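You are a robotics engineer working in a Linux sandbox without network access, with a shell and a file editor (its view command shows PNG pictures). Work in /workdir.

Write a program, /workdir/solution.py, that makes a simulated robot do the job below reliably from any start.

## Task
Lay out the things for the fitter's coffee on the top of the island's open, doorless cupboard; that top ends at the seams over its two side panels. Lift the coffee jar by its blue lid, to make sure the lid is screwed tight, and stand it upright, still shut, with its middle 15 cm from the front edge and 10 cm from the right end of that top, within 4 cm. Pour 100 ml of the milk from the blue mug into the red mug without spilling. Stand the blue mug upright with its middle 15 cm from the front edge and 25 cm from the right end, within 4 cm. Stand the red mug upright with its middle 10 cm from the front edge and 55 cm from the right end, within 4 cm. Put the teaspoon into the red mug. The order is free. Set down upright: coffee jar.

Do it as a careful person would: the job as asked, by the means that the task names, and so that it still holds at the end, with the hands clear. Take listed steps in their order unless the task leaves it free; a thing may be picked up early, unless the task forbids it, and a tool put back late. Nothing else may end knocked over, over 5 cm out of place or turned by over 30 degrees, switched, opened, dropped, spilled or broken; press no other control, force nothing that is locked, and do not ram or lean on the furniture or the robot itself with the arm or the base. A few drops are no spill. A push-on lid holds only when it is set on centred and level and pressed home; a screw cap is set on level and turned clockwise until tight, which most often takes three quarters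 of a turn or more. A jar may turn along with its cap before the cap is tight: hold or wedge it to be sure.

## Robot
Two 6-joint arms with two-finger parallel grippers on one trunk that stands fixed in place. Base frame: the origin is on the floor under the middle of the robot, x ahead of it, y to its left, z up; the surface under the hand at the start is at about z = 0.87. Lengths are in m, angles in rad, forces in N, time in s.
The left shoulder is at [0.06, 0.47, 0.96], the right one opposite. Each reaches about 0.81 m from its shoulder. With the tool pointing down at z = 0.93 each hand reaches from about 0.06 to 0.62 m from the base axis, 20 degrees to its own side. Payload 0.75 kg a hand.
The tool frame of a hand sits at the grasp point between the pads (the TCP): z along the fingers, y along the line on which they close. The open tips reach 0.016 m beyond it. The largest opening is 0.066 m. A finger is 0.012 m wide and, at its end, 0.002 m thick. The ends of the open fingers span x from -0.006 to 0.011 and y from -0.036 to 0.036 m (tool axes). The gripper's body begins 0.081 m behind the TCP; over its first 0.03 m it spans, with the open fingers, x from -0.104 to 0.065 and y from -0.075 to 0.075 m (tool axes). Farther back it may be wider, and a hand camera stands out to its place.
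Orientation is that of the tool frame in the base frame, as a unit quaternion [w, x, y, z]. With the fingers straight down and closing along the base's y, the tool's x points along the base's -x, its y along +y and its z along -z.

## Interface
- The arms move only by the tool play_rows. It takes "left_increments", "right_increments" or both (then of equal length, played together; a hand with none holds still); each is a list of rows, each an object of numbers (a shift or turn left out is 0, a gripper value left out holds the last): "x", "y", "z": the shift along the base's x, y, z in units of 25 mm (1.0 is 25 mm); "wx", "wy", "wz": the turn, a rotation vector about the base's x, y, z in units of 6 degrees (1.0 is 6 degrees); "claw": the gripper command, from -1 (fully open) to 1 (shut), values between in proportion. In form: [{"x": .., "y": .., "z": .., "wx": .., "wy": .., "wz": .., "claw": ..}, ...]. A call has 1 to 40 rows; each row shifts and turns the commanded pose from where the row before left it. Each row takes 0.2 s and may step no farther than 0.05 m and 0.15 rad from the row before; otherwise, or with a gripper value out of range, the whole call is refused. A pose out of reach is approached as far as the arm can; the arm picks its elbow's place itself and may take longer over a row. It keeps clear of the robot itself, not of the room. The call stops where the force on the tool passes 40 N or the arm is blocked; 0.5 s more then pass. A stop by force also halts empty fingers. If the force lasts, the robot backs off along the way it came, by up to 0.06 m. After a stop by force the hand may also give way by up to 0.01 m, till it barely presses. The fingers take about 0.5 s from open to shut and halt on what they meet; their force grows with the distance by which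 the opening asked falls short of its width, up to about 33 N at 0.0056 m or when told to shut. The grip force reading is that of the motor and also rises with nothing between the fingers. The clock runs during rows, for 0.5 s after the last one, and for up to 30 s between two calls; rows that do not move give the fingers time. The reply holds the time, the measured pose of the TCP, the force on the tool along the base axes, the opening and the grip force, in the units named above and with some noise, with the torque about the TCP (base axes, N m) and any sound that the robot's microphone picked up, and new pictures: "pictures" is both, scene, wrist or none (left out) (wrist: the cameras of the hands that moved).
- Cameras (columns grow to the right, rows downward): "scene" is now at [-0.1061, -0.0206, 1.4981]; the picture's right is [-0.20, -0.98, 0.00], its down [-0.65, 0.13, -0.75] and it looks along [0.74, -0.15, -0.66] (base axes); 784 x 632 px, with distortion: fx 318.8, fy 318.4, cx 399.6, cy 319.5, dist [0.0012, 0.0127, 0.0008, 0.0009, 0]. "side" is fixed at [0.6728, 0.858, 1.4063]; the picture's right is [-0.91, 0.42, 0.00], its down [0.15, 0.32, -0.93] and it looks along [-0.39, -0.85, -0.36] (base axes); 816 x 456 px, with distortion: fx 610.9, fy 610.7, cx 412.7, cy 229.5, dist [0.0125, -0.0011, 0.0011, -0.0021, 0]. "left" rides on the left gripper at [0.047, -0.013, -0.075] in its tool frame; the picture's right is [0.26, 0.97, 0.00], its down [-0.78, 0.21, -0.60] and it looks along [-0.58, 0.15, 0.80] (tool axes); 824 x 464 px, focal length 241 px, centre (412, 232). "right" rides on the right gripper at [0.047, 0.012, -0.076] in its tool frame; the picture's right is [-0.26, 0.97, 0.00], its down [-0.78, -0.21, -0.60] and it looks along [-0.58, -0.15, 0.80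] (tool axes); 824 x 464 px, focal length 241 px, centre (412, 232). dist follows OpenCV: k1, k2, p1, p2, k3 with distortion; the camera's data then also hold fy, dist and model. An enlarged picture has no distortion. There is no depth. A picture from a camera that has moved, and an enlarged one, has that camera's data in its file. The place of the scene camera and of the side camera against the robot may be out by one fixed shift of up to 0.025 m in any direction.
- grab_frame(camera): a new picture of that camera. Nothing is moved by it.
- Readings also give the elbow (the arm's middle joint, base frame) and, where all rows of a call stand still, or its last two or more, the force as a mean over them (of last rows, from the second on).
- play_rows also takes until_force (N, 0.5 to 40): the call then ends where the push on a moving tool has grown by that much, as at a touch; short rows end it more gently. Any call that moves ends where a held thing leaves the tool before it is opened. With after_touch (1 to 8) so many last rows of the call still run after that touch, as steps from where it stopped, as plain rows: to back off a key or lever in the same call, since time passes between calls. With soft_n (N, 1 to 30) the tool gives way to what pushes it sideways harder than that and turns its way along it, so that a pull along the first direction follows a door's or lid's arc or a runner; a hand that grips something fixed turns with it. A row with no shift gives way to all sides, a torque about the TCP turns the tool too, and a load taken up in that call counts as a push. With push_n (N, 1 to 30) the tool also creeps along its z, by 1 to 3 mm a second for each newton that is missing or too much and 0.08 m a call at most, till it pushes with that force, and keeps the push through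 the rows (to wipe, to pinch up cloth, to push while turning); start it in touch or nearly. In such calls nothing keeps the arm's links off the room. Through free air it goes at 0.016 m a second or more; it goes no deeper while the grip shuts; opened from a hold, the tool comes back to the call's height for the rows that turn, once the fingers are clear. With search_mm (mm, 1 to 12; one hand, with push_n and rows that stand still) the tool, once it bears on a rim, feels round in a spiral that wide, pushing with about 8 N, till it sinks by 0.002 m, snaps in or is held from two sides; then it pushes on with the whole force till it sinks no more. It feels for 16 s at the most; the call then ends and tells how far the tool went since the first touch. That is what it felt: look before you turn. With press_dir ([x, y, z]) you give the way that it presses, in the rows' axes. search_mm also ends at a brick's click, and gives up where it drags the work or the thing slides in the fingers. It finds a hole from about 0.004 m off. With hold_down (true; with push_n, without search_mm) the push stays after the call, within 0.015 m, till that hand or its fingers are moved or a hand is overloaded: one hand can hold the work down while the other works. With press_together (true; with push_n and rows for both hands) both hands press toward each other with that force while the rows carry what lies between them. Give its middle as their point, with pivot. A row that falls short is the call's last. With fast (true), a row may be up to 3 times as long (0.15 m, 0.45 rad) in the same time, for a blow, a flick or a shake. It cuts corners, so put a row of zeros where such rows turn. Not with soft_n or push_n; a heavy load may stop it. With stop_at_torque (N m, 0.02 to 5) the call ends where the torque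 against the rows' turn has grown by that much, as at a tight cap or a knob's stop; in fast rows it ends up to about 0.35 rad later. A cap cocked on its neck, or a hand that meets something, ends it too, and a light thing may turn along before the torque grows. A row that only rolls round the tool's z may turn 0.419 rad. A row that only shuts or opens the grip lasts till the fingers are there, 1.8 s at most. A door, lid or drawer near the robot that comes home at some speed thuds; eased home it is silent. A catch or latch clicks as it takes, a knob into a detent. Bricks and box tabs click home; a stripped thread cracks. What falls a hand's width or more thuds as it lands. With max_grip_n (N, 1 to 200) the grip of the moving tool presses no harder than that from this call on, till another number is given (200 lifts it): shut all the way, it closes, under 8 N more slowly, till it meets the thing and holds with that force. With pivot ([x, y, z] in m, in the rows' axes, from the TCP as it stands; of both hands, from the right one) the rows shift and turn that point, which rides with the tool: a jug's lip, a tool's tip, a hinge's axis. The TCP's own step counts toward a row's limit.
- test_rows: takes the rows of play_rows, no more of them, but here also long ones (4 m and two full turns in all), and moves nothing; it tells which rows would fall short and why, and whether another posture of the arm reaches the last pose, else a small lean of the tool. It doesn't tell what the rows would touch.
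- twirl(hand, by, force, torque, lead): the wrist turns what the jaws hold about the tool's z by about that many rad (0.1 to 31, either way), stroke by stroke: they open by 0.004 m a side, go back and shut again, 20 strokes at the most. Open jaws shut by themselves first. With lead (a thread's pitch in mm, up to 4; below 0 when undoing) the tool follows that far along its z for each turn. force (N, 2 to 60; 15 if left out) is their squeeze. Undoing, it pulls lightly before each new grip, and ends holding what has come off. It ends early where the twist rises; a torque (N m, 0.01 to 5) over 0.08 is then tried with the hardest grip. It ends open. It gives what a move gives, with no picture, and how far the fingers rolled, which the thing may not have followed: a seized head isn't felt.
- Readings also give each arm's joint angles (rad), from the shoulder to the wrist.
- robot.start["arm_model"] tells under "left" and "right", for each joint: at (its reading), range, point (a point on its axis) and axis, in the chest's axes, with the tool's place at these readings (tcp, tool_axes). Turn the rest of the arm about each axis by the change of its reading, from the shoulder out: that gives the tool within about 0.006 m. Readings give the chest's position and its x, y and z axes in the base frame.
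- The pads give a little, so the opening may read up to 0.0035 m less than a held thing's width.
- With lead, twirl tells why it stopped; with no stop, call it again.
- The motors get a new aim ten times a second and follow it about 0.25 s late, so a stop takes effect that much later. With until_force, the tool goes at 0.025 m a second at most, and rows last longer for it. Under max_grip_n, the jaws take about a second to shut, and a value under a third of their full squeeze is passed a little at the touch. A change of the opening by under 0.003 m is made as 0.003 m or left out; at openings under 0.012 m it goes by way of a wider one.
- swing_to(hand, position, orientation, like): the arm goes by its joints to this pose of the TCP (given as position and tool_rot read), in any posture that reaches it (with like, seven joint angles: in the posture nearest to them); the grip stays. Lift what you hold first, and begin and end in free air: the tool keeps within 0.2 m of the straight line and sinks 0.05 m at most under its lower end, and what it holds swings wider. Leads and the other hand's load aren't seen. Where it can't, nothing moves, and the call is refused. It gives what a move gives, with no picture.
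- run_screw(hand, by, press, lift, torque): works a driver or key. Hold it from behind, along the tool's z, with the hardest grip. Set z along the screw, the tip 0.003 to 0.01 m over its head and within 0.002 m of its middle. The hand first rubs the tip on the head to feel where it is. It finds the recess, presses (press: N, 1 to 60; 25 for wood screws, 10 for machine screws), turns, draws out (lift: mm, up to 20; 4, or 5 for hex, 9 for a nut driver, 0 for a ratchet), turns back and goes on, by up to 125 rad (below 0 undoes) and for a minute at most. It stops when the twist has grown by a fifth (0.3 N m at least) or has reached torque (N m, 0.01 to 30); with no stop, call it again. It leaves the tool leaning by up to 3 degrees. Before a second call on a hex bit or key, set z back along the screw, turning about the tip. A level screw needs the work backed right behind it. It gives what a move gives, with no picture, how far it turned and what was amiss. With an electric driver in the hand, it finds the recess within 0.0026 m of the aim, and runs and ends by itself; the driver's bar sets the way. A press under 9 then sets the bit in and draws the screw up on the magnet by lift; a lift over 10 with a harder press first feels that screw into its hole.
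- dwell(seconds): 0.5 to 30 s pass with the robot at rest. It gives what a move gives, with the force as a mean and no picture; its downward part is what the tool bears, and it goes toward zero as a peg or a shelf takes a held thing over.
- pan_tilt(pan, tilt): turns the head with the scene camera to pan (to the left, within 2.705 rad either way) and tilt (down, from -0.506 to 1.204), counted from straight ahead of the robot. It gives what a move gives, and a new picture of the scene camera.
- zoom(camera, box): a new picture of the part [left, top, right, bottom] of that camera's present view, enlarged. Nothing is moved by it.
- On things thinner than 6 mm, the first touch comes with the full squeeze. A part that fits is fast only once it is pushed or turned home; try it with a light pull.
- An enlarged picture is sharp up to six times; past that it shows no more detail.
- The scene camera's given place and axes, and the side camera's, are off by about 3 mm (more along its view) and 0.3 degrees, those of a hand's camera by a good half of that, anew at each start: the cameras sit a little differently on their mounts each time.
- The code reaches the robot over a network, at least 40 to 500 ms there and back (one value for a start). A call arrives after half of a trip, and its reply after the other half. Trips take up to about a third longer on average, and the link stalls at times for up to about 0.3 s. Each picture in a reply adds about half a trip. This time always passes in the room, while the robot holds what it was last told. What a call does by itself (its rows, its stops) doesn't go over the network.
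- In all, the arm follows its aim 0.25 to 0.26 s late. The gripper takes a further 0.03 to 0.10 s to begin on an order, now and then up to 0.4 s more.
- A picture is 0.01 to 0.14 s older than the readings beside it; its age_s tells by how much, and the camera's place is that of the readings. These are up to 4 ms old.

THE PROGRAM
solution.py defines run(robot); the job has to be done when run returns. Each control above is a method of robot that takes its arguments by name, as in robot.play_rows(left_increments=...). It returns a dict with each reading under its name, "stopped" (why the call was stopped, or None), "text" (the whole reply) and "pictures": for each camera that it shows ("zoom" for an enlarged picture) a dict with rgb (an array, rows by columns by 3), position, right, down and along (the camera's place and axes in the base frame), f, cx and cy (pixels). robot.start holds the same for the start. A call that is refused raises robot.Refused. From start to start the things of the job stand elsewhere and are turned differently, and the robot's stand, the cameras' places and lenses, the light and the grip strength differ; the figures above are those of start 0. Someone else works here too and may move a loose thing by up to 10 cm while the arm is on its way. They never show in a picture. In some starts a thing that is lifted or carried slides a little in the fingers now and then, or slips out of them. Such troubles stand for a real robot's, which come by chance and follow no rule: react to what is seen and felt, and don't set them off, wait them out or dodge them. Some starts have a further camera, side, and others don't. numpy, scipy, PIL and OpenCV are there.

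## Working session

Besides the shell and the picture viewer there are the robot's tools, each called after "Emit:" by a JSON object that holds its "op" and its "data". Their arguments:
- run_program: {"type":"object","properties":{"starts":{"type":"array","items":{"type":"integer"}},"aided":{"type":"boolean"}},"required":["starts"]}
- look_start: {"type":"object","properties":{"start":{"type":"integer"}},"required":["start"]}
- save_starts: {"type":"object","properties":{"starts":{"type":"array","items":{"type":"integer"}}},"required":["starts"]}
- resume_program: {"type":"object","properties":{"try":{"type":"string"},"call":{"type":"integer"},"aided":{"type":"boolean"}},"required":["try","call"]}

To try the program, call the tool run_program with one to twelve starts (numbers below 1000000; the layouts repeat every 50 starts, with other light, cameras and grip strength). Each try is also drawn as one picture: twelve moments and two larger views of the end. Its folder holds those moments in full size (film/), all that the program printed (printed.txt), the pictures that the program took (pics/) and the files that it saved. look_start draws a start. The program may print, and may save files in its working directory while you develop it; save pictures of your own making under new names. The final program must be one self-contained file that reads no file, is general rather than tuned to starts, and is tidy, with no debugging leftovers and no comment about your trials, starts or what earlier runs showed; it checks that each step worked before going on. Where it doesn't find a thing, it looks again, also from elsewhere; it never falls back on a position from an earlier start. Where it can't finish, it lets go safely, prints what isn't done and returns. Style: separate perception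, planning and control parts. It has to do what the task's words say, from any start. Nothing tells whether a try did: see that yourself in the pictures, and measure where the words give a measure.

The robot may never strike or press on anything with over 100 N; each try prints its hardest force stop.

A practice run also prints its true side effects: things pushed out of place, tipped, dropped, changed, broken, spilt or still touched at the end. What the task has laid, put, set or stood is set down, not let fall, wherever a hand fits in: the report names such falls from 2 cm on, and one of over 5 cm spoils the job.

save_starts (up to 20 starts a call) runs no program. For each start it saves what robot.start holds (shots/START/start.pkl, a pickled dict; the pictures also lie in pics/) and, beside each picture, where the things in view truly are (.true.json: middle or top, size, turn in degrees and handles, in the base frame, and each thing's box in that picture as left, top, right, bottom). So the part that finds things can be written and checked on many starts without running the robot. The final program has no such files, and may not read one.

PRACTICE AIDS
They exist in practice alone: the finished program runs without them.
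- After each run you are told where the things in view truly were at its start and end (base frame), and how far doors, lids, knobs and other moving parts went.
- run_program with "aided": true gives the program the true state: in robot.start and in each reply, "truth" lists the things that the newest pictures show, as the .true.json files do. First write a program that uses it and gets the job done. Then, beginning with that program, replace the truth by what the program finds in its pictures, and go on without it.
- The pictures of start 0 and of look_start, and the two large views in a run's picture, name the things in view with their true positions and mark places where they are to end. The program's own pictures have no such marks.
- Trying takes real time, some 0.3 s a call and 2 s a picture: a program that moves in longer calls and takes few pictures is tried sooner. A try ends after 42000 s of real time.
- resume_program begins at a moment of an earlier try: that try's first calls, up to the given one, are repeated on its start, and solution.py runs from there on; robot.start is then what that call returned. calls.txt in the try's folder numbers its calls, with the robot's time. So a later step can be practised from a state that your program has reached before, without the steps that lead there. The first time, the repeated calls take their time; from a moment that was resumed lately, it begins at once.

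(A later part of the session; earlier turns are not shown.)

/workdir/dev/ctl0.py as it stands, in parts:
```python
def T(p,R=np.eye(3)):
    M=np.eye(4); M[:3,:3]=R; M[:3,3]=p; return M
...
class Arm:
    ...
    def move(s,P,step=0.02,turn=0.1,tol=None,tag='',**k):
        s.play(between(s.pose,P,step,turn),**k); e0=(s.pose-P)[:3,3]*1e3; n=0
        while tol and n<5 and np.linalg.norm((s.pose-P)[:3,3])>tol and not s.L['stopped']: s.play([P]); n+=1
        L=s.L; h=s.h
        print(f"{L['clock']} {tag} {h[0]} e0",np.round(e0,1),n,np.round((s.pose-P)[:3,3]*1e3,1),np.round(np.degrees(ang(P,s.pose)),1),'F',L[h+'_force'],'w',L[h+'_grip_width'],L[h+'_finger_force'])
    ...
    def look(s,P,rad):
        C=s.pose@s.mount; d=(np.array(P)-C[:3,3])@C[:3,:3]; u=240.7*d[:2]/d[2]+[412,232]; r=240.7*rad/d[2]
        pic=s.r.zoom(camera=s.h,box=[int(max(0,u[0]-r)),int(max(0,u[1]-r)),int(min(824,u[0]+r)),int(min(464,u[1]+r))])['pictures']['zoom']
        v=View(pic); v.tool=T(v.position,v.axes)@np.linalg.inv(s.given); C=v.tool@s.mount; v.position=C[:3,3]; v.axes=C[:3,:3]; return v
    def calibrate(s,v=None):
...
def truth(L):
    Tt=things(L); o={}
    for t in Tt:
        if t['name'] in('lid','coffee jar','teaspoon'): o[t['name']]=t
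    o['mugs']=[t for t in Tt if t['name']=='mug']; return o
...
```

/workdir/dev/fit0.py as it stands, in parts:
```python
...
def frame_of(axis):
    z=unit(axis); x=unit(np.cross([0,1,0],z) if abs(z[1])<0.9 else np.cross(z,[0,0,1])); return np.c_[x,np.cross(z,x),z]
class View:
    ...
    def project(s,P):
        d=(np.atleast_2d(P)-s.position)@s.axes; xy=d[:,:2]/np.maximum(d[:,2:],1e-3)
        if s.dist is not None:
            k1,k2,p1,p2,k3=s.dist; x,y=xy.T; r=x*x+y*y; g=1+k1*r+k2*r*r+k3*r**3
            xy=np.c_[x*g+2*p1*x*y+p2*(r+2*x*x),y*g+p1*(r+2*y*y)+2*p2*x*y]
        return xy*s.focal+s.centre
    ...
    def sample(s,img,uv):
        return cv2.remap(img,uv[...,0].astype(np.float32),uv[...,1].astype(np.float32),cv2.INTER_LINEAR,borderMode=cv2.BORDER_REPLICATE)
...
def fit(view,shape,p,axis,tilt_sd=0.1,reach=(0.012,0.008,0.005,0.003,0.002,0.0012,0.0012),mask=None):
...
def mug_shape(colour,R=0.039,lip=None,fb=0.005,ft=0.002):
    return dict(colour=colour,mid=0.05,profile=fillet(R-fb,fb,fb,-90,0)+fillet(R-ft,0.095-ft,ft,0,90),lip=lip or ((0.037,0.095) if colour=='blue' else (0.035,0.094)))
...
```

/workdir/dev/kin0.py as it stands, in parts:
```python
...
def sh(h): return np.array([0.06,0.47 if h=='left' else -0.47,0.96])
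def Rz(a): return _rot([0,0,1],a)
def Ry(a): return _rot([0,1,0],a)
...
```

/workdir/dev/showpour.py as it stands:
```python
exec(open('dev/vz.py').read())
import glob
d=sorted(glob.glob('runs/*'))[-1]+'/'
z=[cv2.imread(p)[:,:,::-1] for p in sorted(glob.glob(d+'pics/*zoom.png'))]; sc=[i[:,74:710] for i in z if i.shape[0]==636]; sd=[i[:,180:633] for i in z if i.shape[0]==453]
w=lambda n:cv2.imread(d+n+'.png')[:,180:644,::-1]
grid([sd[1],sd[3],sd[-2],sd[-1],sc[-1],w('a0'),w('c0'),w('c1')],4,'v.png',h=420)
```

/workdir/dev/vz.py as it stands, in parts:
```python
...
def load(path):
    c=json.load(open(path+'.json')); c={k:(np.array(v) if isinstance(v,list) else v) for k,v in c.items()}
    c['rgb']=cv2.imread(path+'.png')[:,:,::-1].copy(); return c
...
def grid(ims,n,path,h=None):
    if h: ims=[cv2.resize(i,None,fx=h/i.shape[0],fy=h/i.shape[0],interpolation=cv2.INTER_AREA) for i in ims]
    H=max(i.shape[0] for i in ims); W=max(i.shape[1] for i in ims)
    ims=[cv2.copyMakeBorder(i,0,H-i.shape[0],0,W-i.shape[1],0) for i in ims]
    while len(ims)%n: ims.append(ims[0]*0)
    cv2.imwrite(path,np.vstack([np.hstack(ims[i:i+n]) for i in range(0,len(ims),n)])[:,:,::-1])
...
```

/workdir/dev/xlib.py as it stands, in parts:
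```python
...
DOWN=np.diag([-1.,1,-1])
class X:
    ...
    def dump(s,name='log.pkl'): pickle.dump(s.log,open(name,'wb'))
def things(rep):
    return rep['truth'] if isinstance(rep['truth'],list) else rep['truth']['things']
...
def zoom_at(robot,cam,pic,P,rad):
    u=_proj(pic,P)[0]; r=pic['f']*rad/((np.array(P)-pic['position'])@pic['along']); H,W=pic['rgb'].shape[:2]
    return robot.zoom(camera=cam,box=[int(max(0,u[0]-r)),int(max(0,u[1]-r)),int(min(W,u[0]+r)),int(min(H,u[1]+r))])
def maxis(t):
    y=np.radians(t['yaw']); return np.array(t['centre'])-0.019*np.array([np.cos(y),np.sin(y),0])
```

View /workdir/v.png

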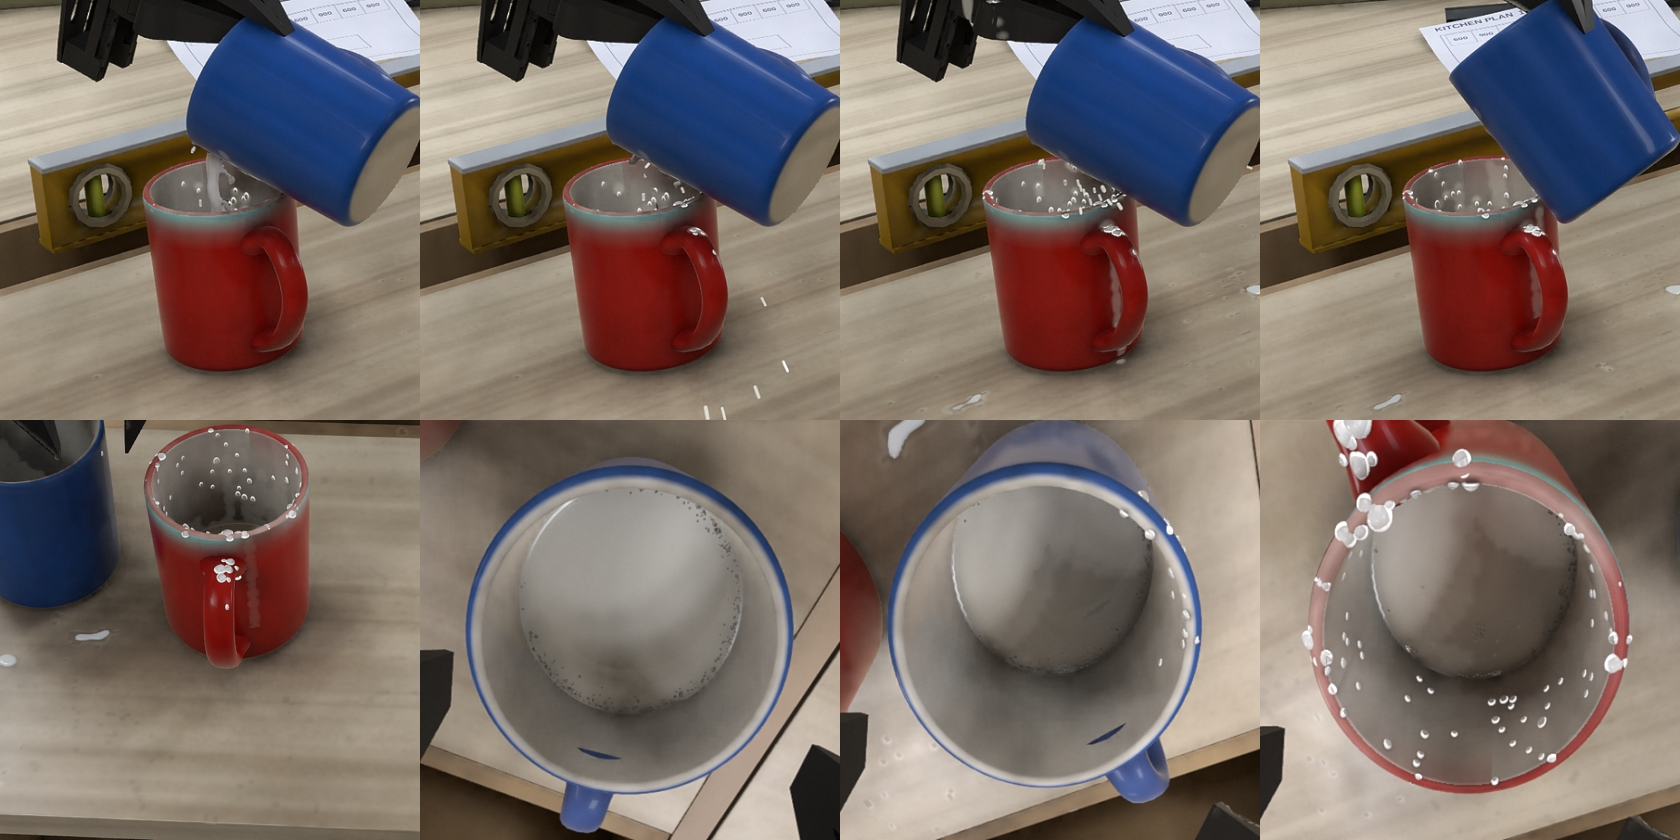

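```bash
cd /workdir
sed -i 's/^S_IN=.*/S_IN=0.055; RATE=2.0; END=68; HOLD=6/' dev/e7.py; cat dev/xlib.py dev/kin0.py dev/fit0.py dev/ctl0.py dev/e7.py > solution.py
```

```text
(no output)
```

Emit:
{"op": "run_program", "data": {"starts": [4], "aided": true}}

```text
start 4: the program ran to its end; ended at 67 s after 35 calls; force stops 0; side effects: none; picture: runs/009_start4/film.png
truly, at the start (base frame, m): coffee jar middle [0.498, -0.249, 0.951], turned -80.0 degrees; island open cupboard top top [0.4, -0.025, 0.87], turned -90.0 degrees; mug middle [0.445, 0.214, 0.917], turned 9.0 degrees; mug middle [0.378, 0.104, 0.917], turned -179.0 degrees; teaspoon middle [0.359, -0.1, 0.877], turned 124.0 degrees; lid middle [0.498, -0.249, 1.023], turned -80.0 degrees
truly, at the end (base frame, m): coffee jar middle [0.498, -0.249, 0.951], turned -80.0 degrees; island open cupboard top top [0.4, -0.025, 0.87], turned -90.0 degrees; mug middle [0.445, 0.213, 0.917], turned 9.0 degrees; mug middle [0.378, 0.104, 0.917], turned -178.0 degrees; teaspoon middle [0.359, -0.1, 0.877], turned 124.0 degrees; lid middle [0.498, -0.249, 1.023], turned -80.0 degrees; battery two release catch middle [0.542, 0.441, 0.908], turned to -0.0 degrees (shut 0.0, open 12.0); tool battery middle [0.536, 0.498, 0.908], turned -86.0 degrees
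truly, parts that move: battery two release catch turns from 0 (shut) to 12 (open) degrees: -0 at the start, -0 to -0 on the way, -0 at the end; cordless drill chuck turns from 0 (shut) to 360 (open) degrees: -0 at the start, -0 to -0 on the way, -0 at the end; cordless drill trigger slides from 0 (shut) to 9 (open) mm: -0 at the start, -0 to -0 on the way, -0 at the end
mount [-1.6152  0.4781  0.8874] 0.12787663801354981
([0.366, 0.066, 1.022], -61.0, 46)
28.9 ([0.366, 0.068, 1.013], -61.0, 68)
([0.366, 0.068, 1.013], -61.0, 68)
([0.366, 0.068, 1.012], -61.0, 68)
([0.366, 0.068, 1.012], -61.0, 68)
([0.366, 0.068, 1.012], -61.0, 68)
([0.366, 0.068, 1.012], -61.0, 68)
([0.366, 0.068, 1.012], -61.0, 68)
35.1 ([0.37, 0.067, 1.034], -60.0, 39)
```

```bash
cd /workdir; python3 dev/showpour.py
```

```text
(no output)
```

View /workdir/v.png

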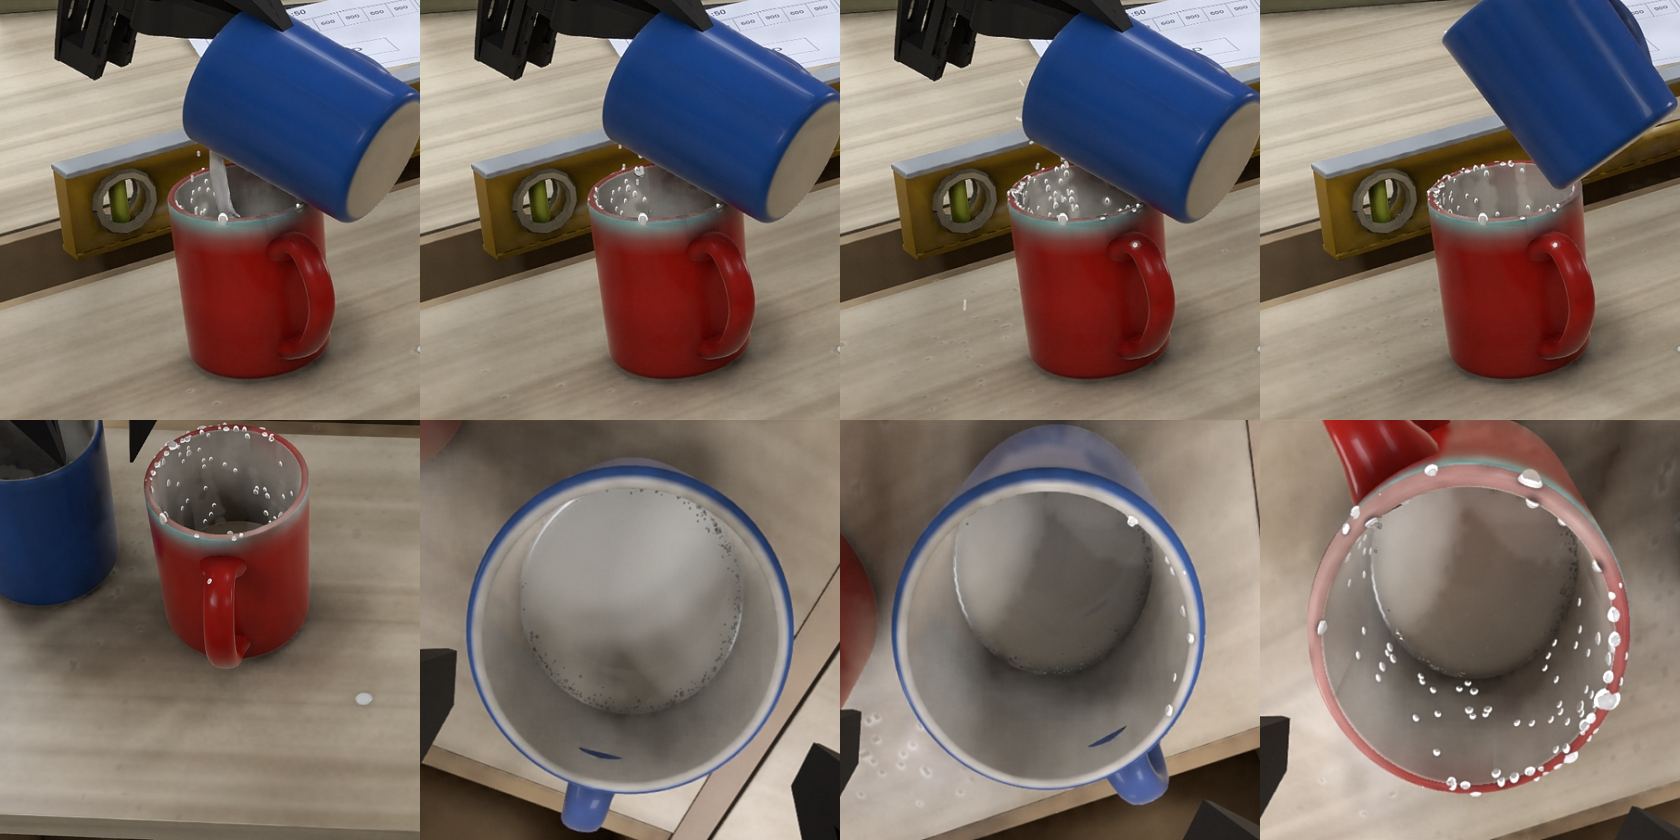

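```bash
cd /workdir; cat > dev/t.py <<'E'
exec(open('dev/xlib.py').read());exec(open('dev/vz.py').read());exec(open('dev/fit0.py').read())
import glob
def unwrap(v,f,r=0.035):
    F=frame_of(f['axis']); c=(v.position-f['p'])@F; a0=np.arctan2(-c[1],-c[0]); a=a0+np.radians(np.arange(-180,180,1.)); z=np.arange(0.095,0.0,-0.00033)
    P=np.stack(np.broadcast_arrays(r*np.cos(a)[None],r*np.sin(a)[None],z[:,None]),2); uv=v.project(P.reshape(-1,3)@F.T+f['p']).reshape(len(z),len(a),2)
    t=(0.095-P[...,2])/(c[2]-P[...,2]); X=P[...,:2]+(c[:2]-P[...,:2])*t[...,None]; vis=np.linalg.norm(X,axis=2)<0.0345
    im=v.sample(v.rgb,uv)*vis[...,None]; return np.clip(im*1.5,0,255).astype(np.uint8),c
ims=[]
d='runs/009_start4/pics/'; zs=[p[:-4] for p in sorted(glob.glob(d+'*zoom.png'))]; W=[z for z in zs if cv2.imread(z+'.png').shape[0]==464]
B=np.array([0.427,0.2101,0.8739]); Rd=np.array([0.3935,0.1035,0.8731])
L=[(W[0],'blue',B),(W[1],'blue',B),(W[2],'red',Rd)]
z4=[p[:-4] for p in sorted(glob.glob('runs/004_start2/pics/*zoom.png'))]
L+=[(z4[0],'blue',[0.439,0.136,0.881]),(z4[8],'blue',[0.422,0.136,0.876]),(z4[9],'red',[0.391,-0.01,0.876])]
for n,col,p in L:
    v=View(load(n)); f=fit(v,mug_shape(col),p,[0,0,1]); im,c=unwrap(v,f); print(c,f['good']); 
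    for z in range(10,95,10): cv2.putText(im,str(z),(0,int((95-z)/0.33)+3),0,0.3,(255,255,0))
    ims.append(im)
grid(ims,3,'v.png',h=430)
E
python3 dev/t.py
```

```text
[-0.0378 -0.0174  0.2235] 0.8708333333333333
[-0.0478  0.0257  0.2259] 0.9541666666666667
[-0.0491  0.0265  0.2217] 0.6458333333333334
[-0.5248 -0.1334  0.6354] 0.6791666666666667
[-0.0535  0.044   0.2039] 0.8208333333333333
[-0.0501  0.0449  0.2018] 0.6041666666666666
```

View /workdir/v.png

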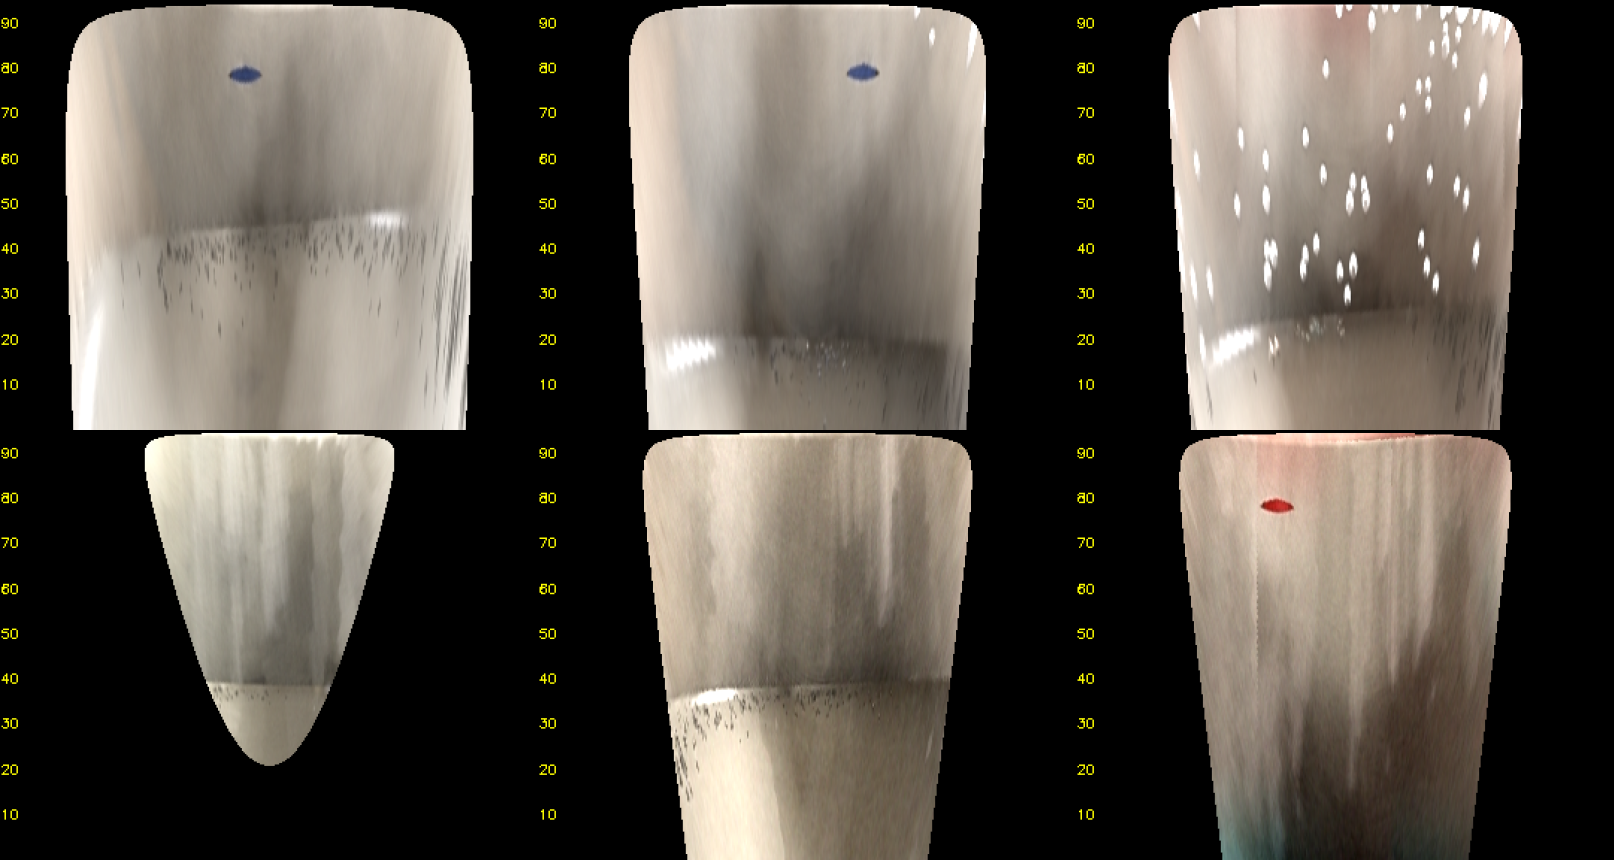

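```bash
cd /workdir
cat > dev/e8.py <<'E'
def run(robot):
    import io,contextlib
    tr=truth(robot.start); top=[t for t in things(robot.start) if 'cupboard' in t['name']][0]['top']; D=dict(truth=tr,top=top)
    blue,red=sorted([maxis(t)-[0,0,0.047] for t in tr['mugs']],key=lambda p:-p[1]); lid=np.array(tr['lid']['centre']); sp=np.array(tr['teaspoon']['centre'])
    with contextlib.redirect_stdout(io.StringIO()):
        A=Arm(robot,'left'); A.calibrate(); B=Arm(robot,'right'); B.calibrate()
        A.move(T([0.25,0.45,1.15],DOWN),step=0.04); B.move(T([0.25,-0.45,1.15],DOWN),step=0.04)
        P=robot.pan_tilt(pan=-0.1,tilt=0.88)['pictures']['scene']; D['full']=P
        D['over']=robot.zoom(camera='scene',box=[190,160,600,480])['pictures']['zoom']
        for n,p in(('blue',blue+[0,0,.05]),('red',red+[0,0,.05]),('lid',lid-[0,0,0.05])): D[n]=zoom_at(robot,'scene',P,p,0.12)['pictures']['zoom']
        if 'side' in robot.start['pictures']: D['side']=zoom_at(robot,'side',robot.start['pictures']['side'],(blue+red)/2+[0,0,0.05],0.11)['pictures']['zoom']
        def wl(A,n,tgt,off,lean,rad):
            d=tgt-sh(A.h); R=Rz(math.atan2(d[1],d[0])); A.move(T(tgt+R@off,R@Ry(-lean)@DOWN),step=0.03,still=2); v=A.look(tgt,rad); D[n]=dict(v.__dict__,rgb=v.rgb.astype(np.uint8))
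        wl(A,'wblue1',blue+[0,0,0.085],[-0.02,0,0.07],0.3,0.065); wl(A,'wblue2',blue+[0,0,0.07],[-0.045,0,0.075],0.3,0.07); wl(A,'wred',red+[0,0,0.08],[-0.045,0,0.075],0.6,0.07)
        A.move(T([0.25,0.45,1.15],DOWN),step=0.04); B.move(T(np.r_[sp[:2],1.15],Ry(-0.2)@DOWN),step=0.04)
        wl(B,'wspoon',sp,[0,0,0.11],0.1,0.1)
    pickle.dump(D,open('data.pkl','wb'))
E
cat dev/xlib.py dev/kin0.py dev/fit0.py dev/ctl0.py dev/e8.py > solution.py
```

```text
(no output)
```

Emit:
{"op": "run_program", "data": {"starts": [0,1,3,5,6,7,9,10], "aided": true}}

```text
start 0: the program ran to its end; ended at 24 s after 18 calls; force stops 0; side effects: none; picture: runs/010_start0/film.png
truly, at the start (base frame, m): coffee jar middle [0.467, -0.248, 0.951], turned 162.0 degrees; island open cupboard top top [0.4, -0.125, 0.87], turned -90.0 degrees; mug middle [0.473, 0.096, 0.917], turned 5.0 degrees; mug middle [0.473, -0.031, 0.917], turned 69.0 degrees; teaspoon middle [0.305, -0.058, 0.877], turned -88.0 degrees; lid middle [0.467, -0.248, 1.023], turned 162.0 degrees; tool battery middle [0.536, 0.398, 0.908], turned -86.0 degrees; battery two release catch middle [0.542, 0.341, 0.908], turned to -0.0 degrees (shut 0.0, open 12.0); last cleat screw middle [0.57, 0.59, 0.926], slid to 0.0 (shut 0.0, open 0.018); middle cleat screw middle [0.57, 0.71, 0.926], slid to 0.0 (shut 0.0, open 0.018)
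truly, at the end (base frame, m): coffee jar middle [0.467, -0.248, 0.951], turned 162.0 degrees; island open cupboard top top [0.4, -0.125, 0.87], turned -90.0 degrees; mug middle [0.473, 0.096, 0.917], turned 5.0 degrees; mug middle [0.473, -0.031, 0.917], turned 69.0 degrees; teaspoon middle [0.305, -0.058, 0.877], turned -88.0 degrees; lid middle [0.467, -0.248, 1.023], turned 162.0 degrees; tool battery middle [0.536, 0.398, 0.908], turned -86.0 degrees; battery two release catch middle [0.542, 0.341, 0.908], turned to -0.0 degrees (shut 0.0, open 12.0)
truly, parts that move: battery two release catch turns from 0 (shut) to 12 (open) degrees: -0 at the start, -0 to -0 on the way, -0 at the end; last cleat screw slides from 0 (shut) to 18 (open) mm: 0 at the start, 0 to 0 on the way, 0 at the end; middle cleat screw slides from 0 (shut) to 18 (open) mm: 0 at the start, 0 to 0 on the way, 0 at the end; cordless drill chuck turns from 0 (shut) to 360 (open) degrees: -0 at the start, -0 to -0 on the way, -0 at the end; cordless drill trigger slides from 0 (shut) to 9 (open) mm: -0 at the start, -0 to -0 on the way, -0 at the end

start 1: the program ran to its end; ended at 23 s after 18 calls; force stops 0; side effects: none; picture: runs/010_start1/film.png
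truly, at the start (base frame, m): coffee jar middle [0.451, -0.236, 0.951], turned 97.0 degrees; island open cupboard top top [0.35, -0.075, 0.87], turned -90.0 degrees; mug middle [0.387, 0.186, 0.917], turned 111.0 degrees; mug middle [0.391, 0.026, 0.917], turned -169.0 degrees; teaspoon middle [0.273, -0.077, 0.877], turned 177.0 degrees; lid middle [0.451, -0.236, 1.023], turned 97.0 degrees; battery two release catch middle [0.492, 0.391, 0.908], turned to -0.0 degrees (shut 0.0, open 12.0)
truly, at the end (base frame, m): coffee jar middle [0.451, -0.236, 0.951], turned 97.0 degrees; island open cupboard top top [0.35, -0.075, 0.87], turned -90.0 degrees; mug middle [0.387, 0.186, 0.917], turned 111.0 degrees; mug middle [0.391, 0.026, 0.917], turned -169.0 degrees; teaspoon middle [0.273, -0.077, 0.877], turned 177.0 degrees; lid middle [0.451, -0.236, 1.023], turned 97.0 degrees; tool battery middle [0.486, 0.448, 0.908], turned -86.0 degrees; battery two release catch middle [0.492, 0.391, 0.908], turned to -0.0 degrees (shut 0.0, open 12.0); last cleat screw middle [0.52, 0.64, 0.926], slid to 0.0 (shut 0.0, open 0.018); cordless drill trigger middle [0.614, 0.441, 0.902], slid to -0.0 (shut 0.0, open 0.009); cordless drill middle [0.602, 0.469, 0.903], turned -86.0 degrees
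truly, parts that move: battery two release catch turns from 0 (shut) to 12 (open) degrees: -0 at the start, -0 to -0 on the way, -0 at the end; cordless drill trigger slides from 0 (shut) to 9 (open) mm: -0 at the start, -0 to -0 on the way, -0 at the end; last cleat screw slides from 0 (shut) to 18 (open) mm: 0 at the start, 0 to 0 on the way, 0 at the end; cordless drill chuck turns from 0 (shut) to 360 (open) degrees: -0 at the start, -0 to -0 on the way, -0 at the end

start 3: the program crashed; ended at 18 s after 15 calls; force stops 0; side effects: none; picture: runs/010_start3/film.png
truly, at the start (base frame, m): coffee jar middle [0.498, -0.189, 0.951], turned 38.0 degrees; island open cupboard top top [0.45, -0.025, 0.87], turned -90.0 degrees; mug middle [0.499, 0.224, 0.917], turned 160.0 degrees; mug middle [0.511, 0.072, 0.917], turned -29.0 degrees; teaspoon middle [0.399, -0.066, 0.877], turned -23.0 degrees; lid middle [0.498, -0.189, 1.023], turned 38.0 degrees
truly, at the end (base frame, m): coffee jar middle [0.498, -0.189, 0.951], turned 38.0 degrees; island open cupboard top top [0.45, -0.025, 0.87], turned -90.0 degrees; mug middle [0.499, 0.224, 0.917], turned 160.0 degrees; mug middle [0.511, 0.072, 0.917], turned -29.0 degrees; teaspoon middle [0.399, -0.066, 0.877], turned -23.0 degrees; lid middle [0.498, -0.189, 1.023], turned 38.0 degrees; tool battery middle [0.586, 0.498, 0.908], turned -86.0 degrees; battery two release catch middle [0.592, 0.441, 0.908], turned to -0.0 degrees (shut 0.0, open 12.0)
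truly, parts that move: battery two release catch turns from 0 (shut) to 12 (open) degrees: -0 at the start, -0 to -0 on the way, -0 at the end; cordless drill chuck turns from 0 (shut) to 360 (open) degrees: -0 at the start, -0 to -0 on the way, -0 at the end; cordless drill trigger slides from 0 (shut) to 9 (open) mm: -0 at the start, -0 to -0 on the way, -0 at the end
Traceback (most recent call last):
  File "solution.py", line 238, in run
    A.move(T([0.25,0.45,1.15],DOWN),step=0.04); B.move(T(np.r_[sp[:2],1.15],Ry(-0.2)@DOWN),step=0.04)
                                                ~~~~~~^^^^^^^^^^^^^^^^^^^^^^^^^^^^^^^^^^^^^^^^^^^^^^^
  File "solution.py", line 182, in move
    s.play(between(s.pose,P,step,turn),**k); e0=(s.pose-P)[:3,3]*1e3; n=0
    ~~~~~~^^^^^^^^^^^^^^^^^^^^^^^^^^^^^^^^^
  File "solution.py", line 169, in play
    q=ik(s.h,P[:3,3],P[:3,:3],q); d=q-ref; mv=abs(d)>0.001; f=np.where(mv,d<0,f); ref=np.where(mv,q,ref); lo,hi=s.band(q); cmds.append(q-lo-f*(hi-lo))
                                    ~^~~~
TypeError: unsupported operand type(s) for -: 'NoneType' and 'float'

start 5: the program ran to its end; ended at 21 s after 18 calls; force stops 0; side effects: none; picture: runs/010_start5/film.png
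truly, at the start (base frame, m): coffee jar middle [0.476, -0.213, 0.951], turned -24.0 degrees; island open cupboard top top [0.4, -0.075, 0.87], turned -90.0 degrees; mug middle [0.363, 0.169, 0.917], turned 112.0 degrees; mug middle [0.353, -0.011, 0.917], turned -17.0 degrees; teaspoon middle [0.303, -0.168, 0.877], turned -49.0 degrees; lid middle [0.476, -0.213, 1.023], turned -24.0 degrees; tool battery middle [0.536, 0.448, 0.908], turned -86.0 degrees; battery two release catch middle [0.542, 0.391, 0.908], turned to -0.0 degrees (shut 0.0, open 12.0); last cleat screw middle [0.57, 0.64, 0.926], slid to 0.0 (shut 0.0, open 0.018)
truly, at the end (base frame, m): coffee jar middle [0.476, -0.213, 0.951], turned -24.0 degrees; island open cupboard top top [0.4, -0.075, 0.87], turned -90.0 degrees; mug middle [0.363, 0.169, 0.917], turned 112.0 degrees; mug middle [0.353, -0.011, 0.917], turned -17.0 degrees; teaspoon middle [0.303, -0.168, 0.877], turned -49.0 degrees; lid middle [0.476, -0.213, 1.023], turned -24.0 degrees; tool battery middle [0.536, 0.448, 0.908], turned -86.0 degrees; battery two release catch middle [0.542, 0.391, 0.908], turned to -0.0 degrees (shut 0.0, open 12.0)
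truly, parts that move: battery two release catch turns from 0 (shut) to 12 (open) degrees: -0 at the start, -0 to -0 on the way, -0 at the end; last cleat screw slides from 0 (shut) to 18 (open) mm: 0 at the start, 0 to 0 on the way, 0 at the end; cordless drill trigger slides from 0 (shut) to 9 (open) mm: -0 at the start, -0 to -0 on the way, -0 at the end; cordless drill chuck turns from 0 (shut) to 360 (open) degrees: -0 at the start, -0 to -0 on the way, -0 at the end

start 6: the program ran to its end; ended at 23 s after 18 calls; force stops 0; side effects: none; picture: runs/010_start6/film.png
truly, at the start (base frame, m): coffee jar middle [0.396, -0.246, 0.951], turned -166.0 degrees; island open cupboard top top [0.35, -0.125, 0.87], turned -90.0 degrees; mug middle [0.36, 0.079, 0.917], turned -1.0 degrees; mug middle [0.352, -0.03, 0.917], turned 180.0 degrees; teaspoon middle [0.291, -0.138, 0.877], turned 151.0 degrees; lid middle [0.396, -0.246, 1.023], turned -166.0 degrees; tool battery middle [0.486, 0.398, 0.908], turned -86.0 degrees; last cleat screw middle [0.52, 0.59, 0.926], slid to 0.0 (shut 0.0, open 0.018); battery two release catch middle [0.492, 0.341, 0.908], turned to -0.0 degrees (shut 0.0, open 12.0); middle cleat screw middle [0.52, 0.71, 0.926], slid to 0.0 (shut 0.0, open 0.018); cordless drill middle [0.602, 0.419, 0.903], turned -86.0 degrees; cordless drill trigger middle [0.614, 0.391, 0.902], slid to -0.0 (shut 0.0, open 0.009); cleat panel middle [0.56, 0.71, 0.889], turned -90.0 degrees
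truly, at the end (base frame, m): coffee jar middle [0.396, -0.246, 0.951], turned -166.0 degrees; island open cupboard top top [0.35, -0.125, 0.87], turned -90.0 degrees; mug middle [0.36, 0.079, 0.917], turned -1.0 degrees; mug middle [0.352, -0.03, 0.917], turned 180.0 degrees; teaspoon middle [0.291, -0.138, 0.877], turned 151.0 degrees; lid middle [0.396, -0.246, 1.023], turned -166.0 degrees; tool battery middle [0.486, 0.398, 0.908], turned -86.0 degrees; battery two release catch middle [0.492, 0.341, 0.908], turned to -0.0 degrees (shut 0.0, open 12.0); last cleat screw middle [0.52, 0.59, 0.926], slid to 0.0 (shut 0.0, open 0.018); middle cleat screw middle [0.52, 0.71, 0.926], slid to 0.0 (shut 0.0, open 0.018); cordless drill middle [0.602, 0.419, 0.903], turned -86.0 degrees; cordless drill trigger middle [0.614, 0.391, 0.902], slid to -0.0 (shut 0.0, open 0.009)
truly, parts that move: last cleat screw slides from 0 (shut) to 18 (open) mm: 0 at the start, 0 to 0 on the way, 0 at the end; battery two release catch turns from 0 (shut) to 12 (open) degrees: -0 at the start, -0 to -0 on the way, -0 at the end; middle cleat screw slides from 0 (shut) to 18 (open) mm: 0 at the start, 0 to 0 on the way, 0 at the end; cordless drill trigger slides from 0 (shut) to 9 (open) mm: -0 at the start, -0 to -0 on the way, -0 at the end; cordless drill chuck turns from 0 (shut) to 360 (open) degrees: -0 at the start, -0 to -0 on the way, -0 at the end

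start 7: the program ran to its end; ended at 23 s after 18 calls; force stops 0; side effects: none; picture: runs/010_start7/film.png
truly, at the start (base frame, m): coffee jar middle [0.537, -0.135, 0.951], turned 133.0 degrees; island open cupboard top top [0.45, -0.075, 0.87], turned -90.0 degrees; mug middle [0.507, 0.162, 0.917], turned 106.0 degrees; mug middle [0.51, 0.012, 0.917], turned 129.0 degrees; teaspoon middle [0.377, -0.134, 0.877], turned 92.0 degrees; lid middle [0.537, -0.135, 1.023], turned 132.0 degrees
truly, at the end (base frame, m): coffee jar middle [0.537, -0.135, 0.951], turned 133.0 degrees; island open cupboard top top [0.45, -0.075, 0.87], turned -90.0 degrees; mug middle [0.507, 0.162, 0.917], turned 106.0 degrees; mug middle [0.51, 0.012, 0.917], turned 129.0 degrees; teaspoon middle [0.377, -0.134, 0.877], turned 92.0 degrees; lid middle [0.537, -0.135, 1.023], turned 132.0 degrees; tool battery middle [0.586, 0.448, 0.908], turned -86.0 degrees; battery two release catch middle [0.592, 0.391, 0.908], turned to -0.0 degrees (shut 0.0, open 12.0)
truly, parts that move: battery two release catch turns from 0 (shut) to 12 (open) degrees: -0 at the start, -0 to -0 on the way, -0 at the end; cordless drill chuck turns from 0 (shut) to 360 (open) degrees: -0 at the start, -0 to -0 on the way, -0 at the end; cordless drill trigger slides from 0 (shut) to 9 (open) mm: -0 at the start, -0 to -0 on the way, -0 at the end

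start 9: the program ran to its end; ended at 24 s after 18 calls; force stops 0; side effects: none; picture: runs/010_start9/film.png
truly, at the start (base frame, m): coffee jar middle [0.382, -0.239, 0.951], turned -119.0 degrees; island open cupboard top top [0.35, -0.125, 0.87], turned -90.0 degrees; mug middle [0.409, 0.108, 0.917], turned -166.0 degrees; mug middle [0.37, -0.03, 0.917], turned 45.0 degrees; teaspoon middle [0.251, -0.139, 0.877], turned -99.0 degrees; lid middle [0.382, -0.239, 1.023], turned -119.0 degrees; tool battery middle [0.486, 0.398, 0.908], turned -86.0 degrees; battery two release catch middle [0.492, 0.341, 0.908], turned to -0.0 degrees (shut 0.0, open 12.0); cordless drill middle [0.602, 0.419, 0.903], turned -86.0 degrees; cordless drill trigger middle [0.614, 0.391, 0.902], slid to -0.0 (shut 0.0, open 0.009)
truly, at the end (base frame, m): coffee jar middle [0.382, -0.239, 0.951], turned -119.0 degrees; island open cupboard top top [0.35, -0.125, 0.87], turned -90.0 degrees; mug middle [0.409, 0.108, 0.917], turned -166.0 degrees; mug middle [0.37, -0.03, 0.917], turned 45.0 degrees; teaspoon middle [0.251, -0.139, 0.877], turned -99.0 degrees; lid middle [0.382, -0.239, 1.023], turned -119.0 degrees; tool battery middle [0.486, 0.398, 0.908], turned -86.0 degrees; battery two release catch middle [0.492, 0.341, 0.908], turned to -0.0 degrees (shut 0.0, open 12.0); last cleat screw middle [0.52, 0.59, 0.926], slid to 0.0 (shut 0.0, open 0.018); cordless drill middle [0.602, 0.419, 0.903], turned -86.0 degrees; cordless drill trigger middle [0.614, 0.391, 0.902], slid to -0.0 (shut 0.0, open 0.009)
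truly, parts that move: battery two release catch turns from 0 (shut) to 12 (open) degrees: -0 at the start, -0 to -0 on the way, -0 at the end; cordless drill trigger slides from 0 (shut) to 9 (open) mm: -0 at the start, -0 to -0 on the way, -0 at the end; last cleat screw slides from 0 (shut) to 18 (open) mm: 0 at the start, 0 to 0 on the way, 0 at the end; cordless drill chuck turns from 0 (shut) to 360 (open) degrees: -0 at the start, -0 to -0 on the way, -0 at the end

start 10: the program ran to its end; ended at 26 s after 18 calls; force stops 0; side effects: none; picture: runs/010_start10/film.png
truly, at the start (base frame, m): coffee jar middle [0.465, -0.302, 0.951], turned 164.0 degrees; island open cupboard top top [0.4, -0.125, 0.87], turned -90.0 degrees; mug middle [0.412, 0.04, 0.917], turned 0.0 degrees; mug middle [0.405, -0.078, 0.917], turned -156.0 degrees; teaspoon middle [0.299, -0.278, 0.877], turned 68.0 degrees; lid middle [0.465, -0.302, 1.023], turned 164.0 degrees; tool battery middle [0.536, 0.398, 0.908], turned -86.0 degrees; battery two release catch middle [0.542, 0.341, 0.908], turned to -0.0 degrees (shut 0.0, open 12.0); last cleat screw middle [0.57, 0.59, 0.926], slid to 0.0 (shut 0.0, open 0.018)
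truly, at the end (base frame, m): coffee jar middle [0.465, -0.302, 0.951], turned 164.0 degrees; island open cupboard top top [0.4, -0.125, 0.87], turned -90.0 degrees; mug middle [0.412, 0.04, 0.917], turned 0.0 degrees; mug middle [0.405, -0.078, 0.917], turned -156.0 degrees; teaspoon middle [0.299, -0.278, 0.877], turned 68.0 degrees; lid middle [0.465, -0.302, 1.023], turned 164.0 degrees; tool battery middle [0.536, 0.398, 0.908], turned -86.0 degrees; battery two release catch middle [0.542, 0.341, 0.908], turned to -0.0 degrees (shut 0.0, open 12.0); last cleat screw middle [0.57, 0.59, 0.926], slid to 0.0 (shut 0.0, open 0.018); long spirit level middle [0.599, -0.561, 0.898], turned 92.0 degrees
truly, parts that move: battery two release catch turns from 0 (shut) to 12 (open) degrees: -0 at the start, -0 to -0 on the way, -0 at the end; last cleat screw slides from 0 (shut) to 18 (open) mm: 0 at the start, 0 to 0 on the way, 0 at the end; cordless drill chuck turns from 0 (shut) to 360 (open) degrees: -0 at the start, -0 to -0 on the way, -0 at the end; cordless drill trigger slides from 0 (shut) to 9 (open) mm: -0 at the start, -0 to -0 on the way, -0 at the end
```

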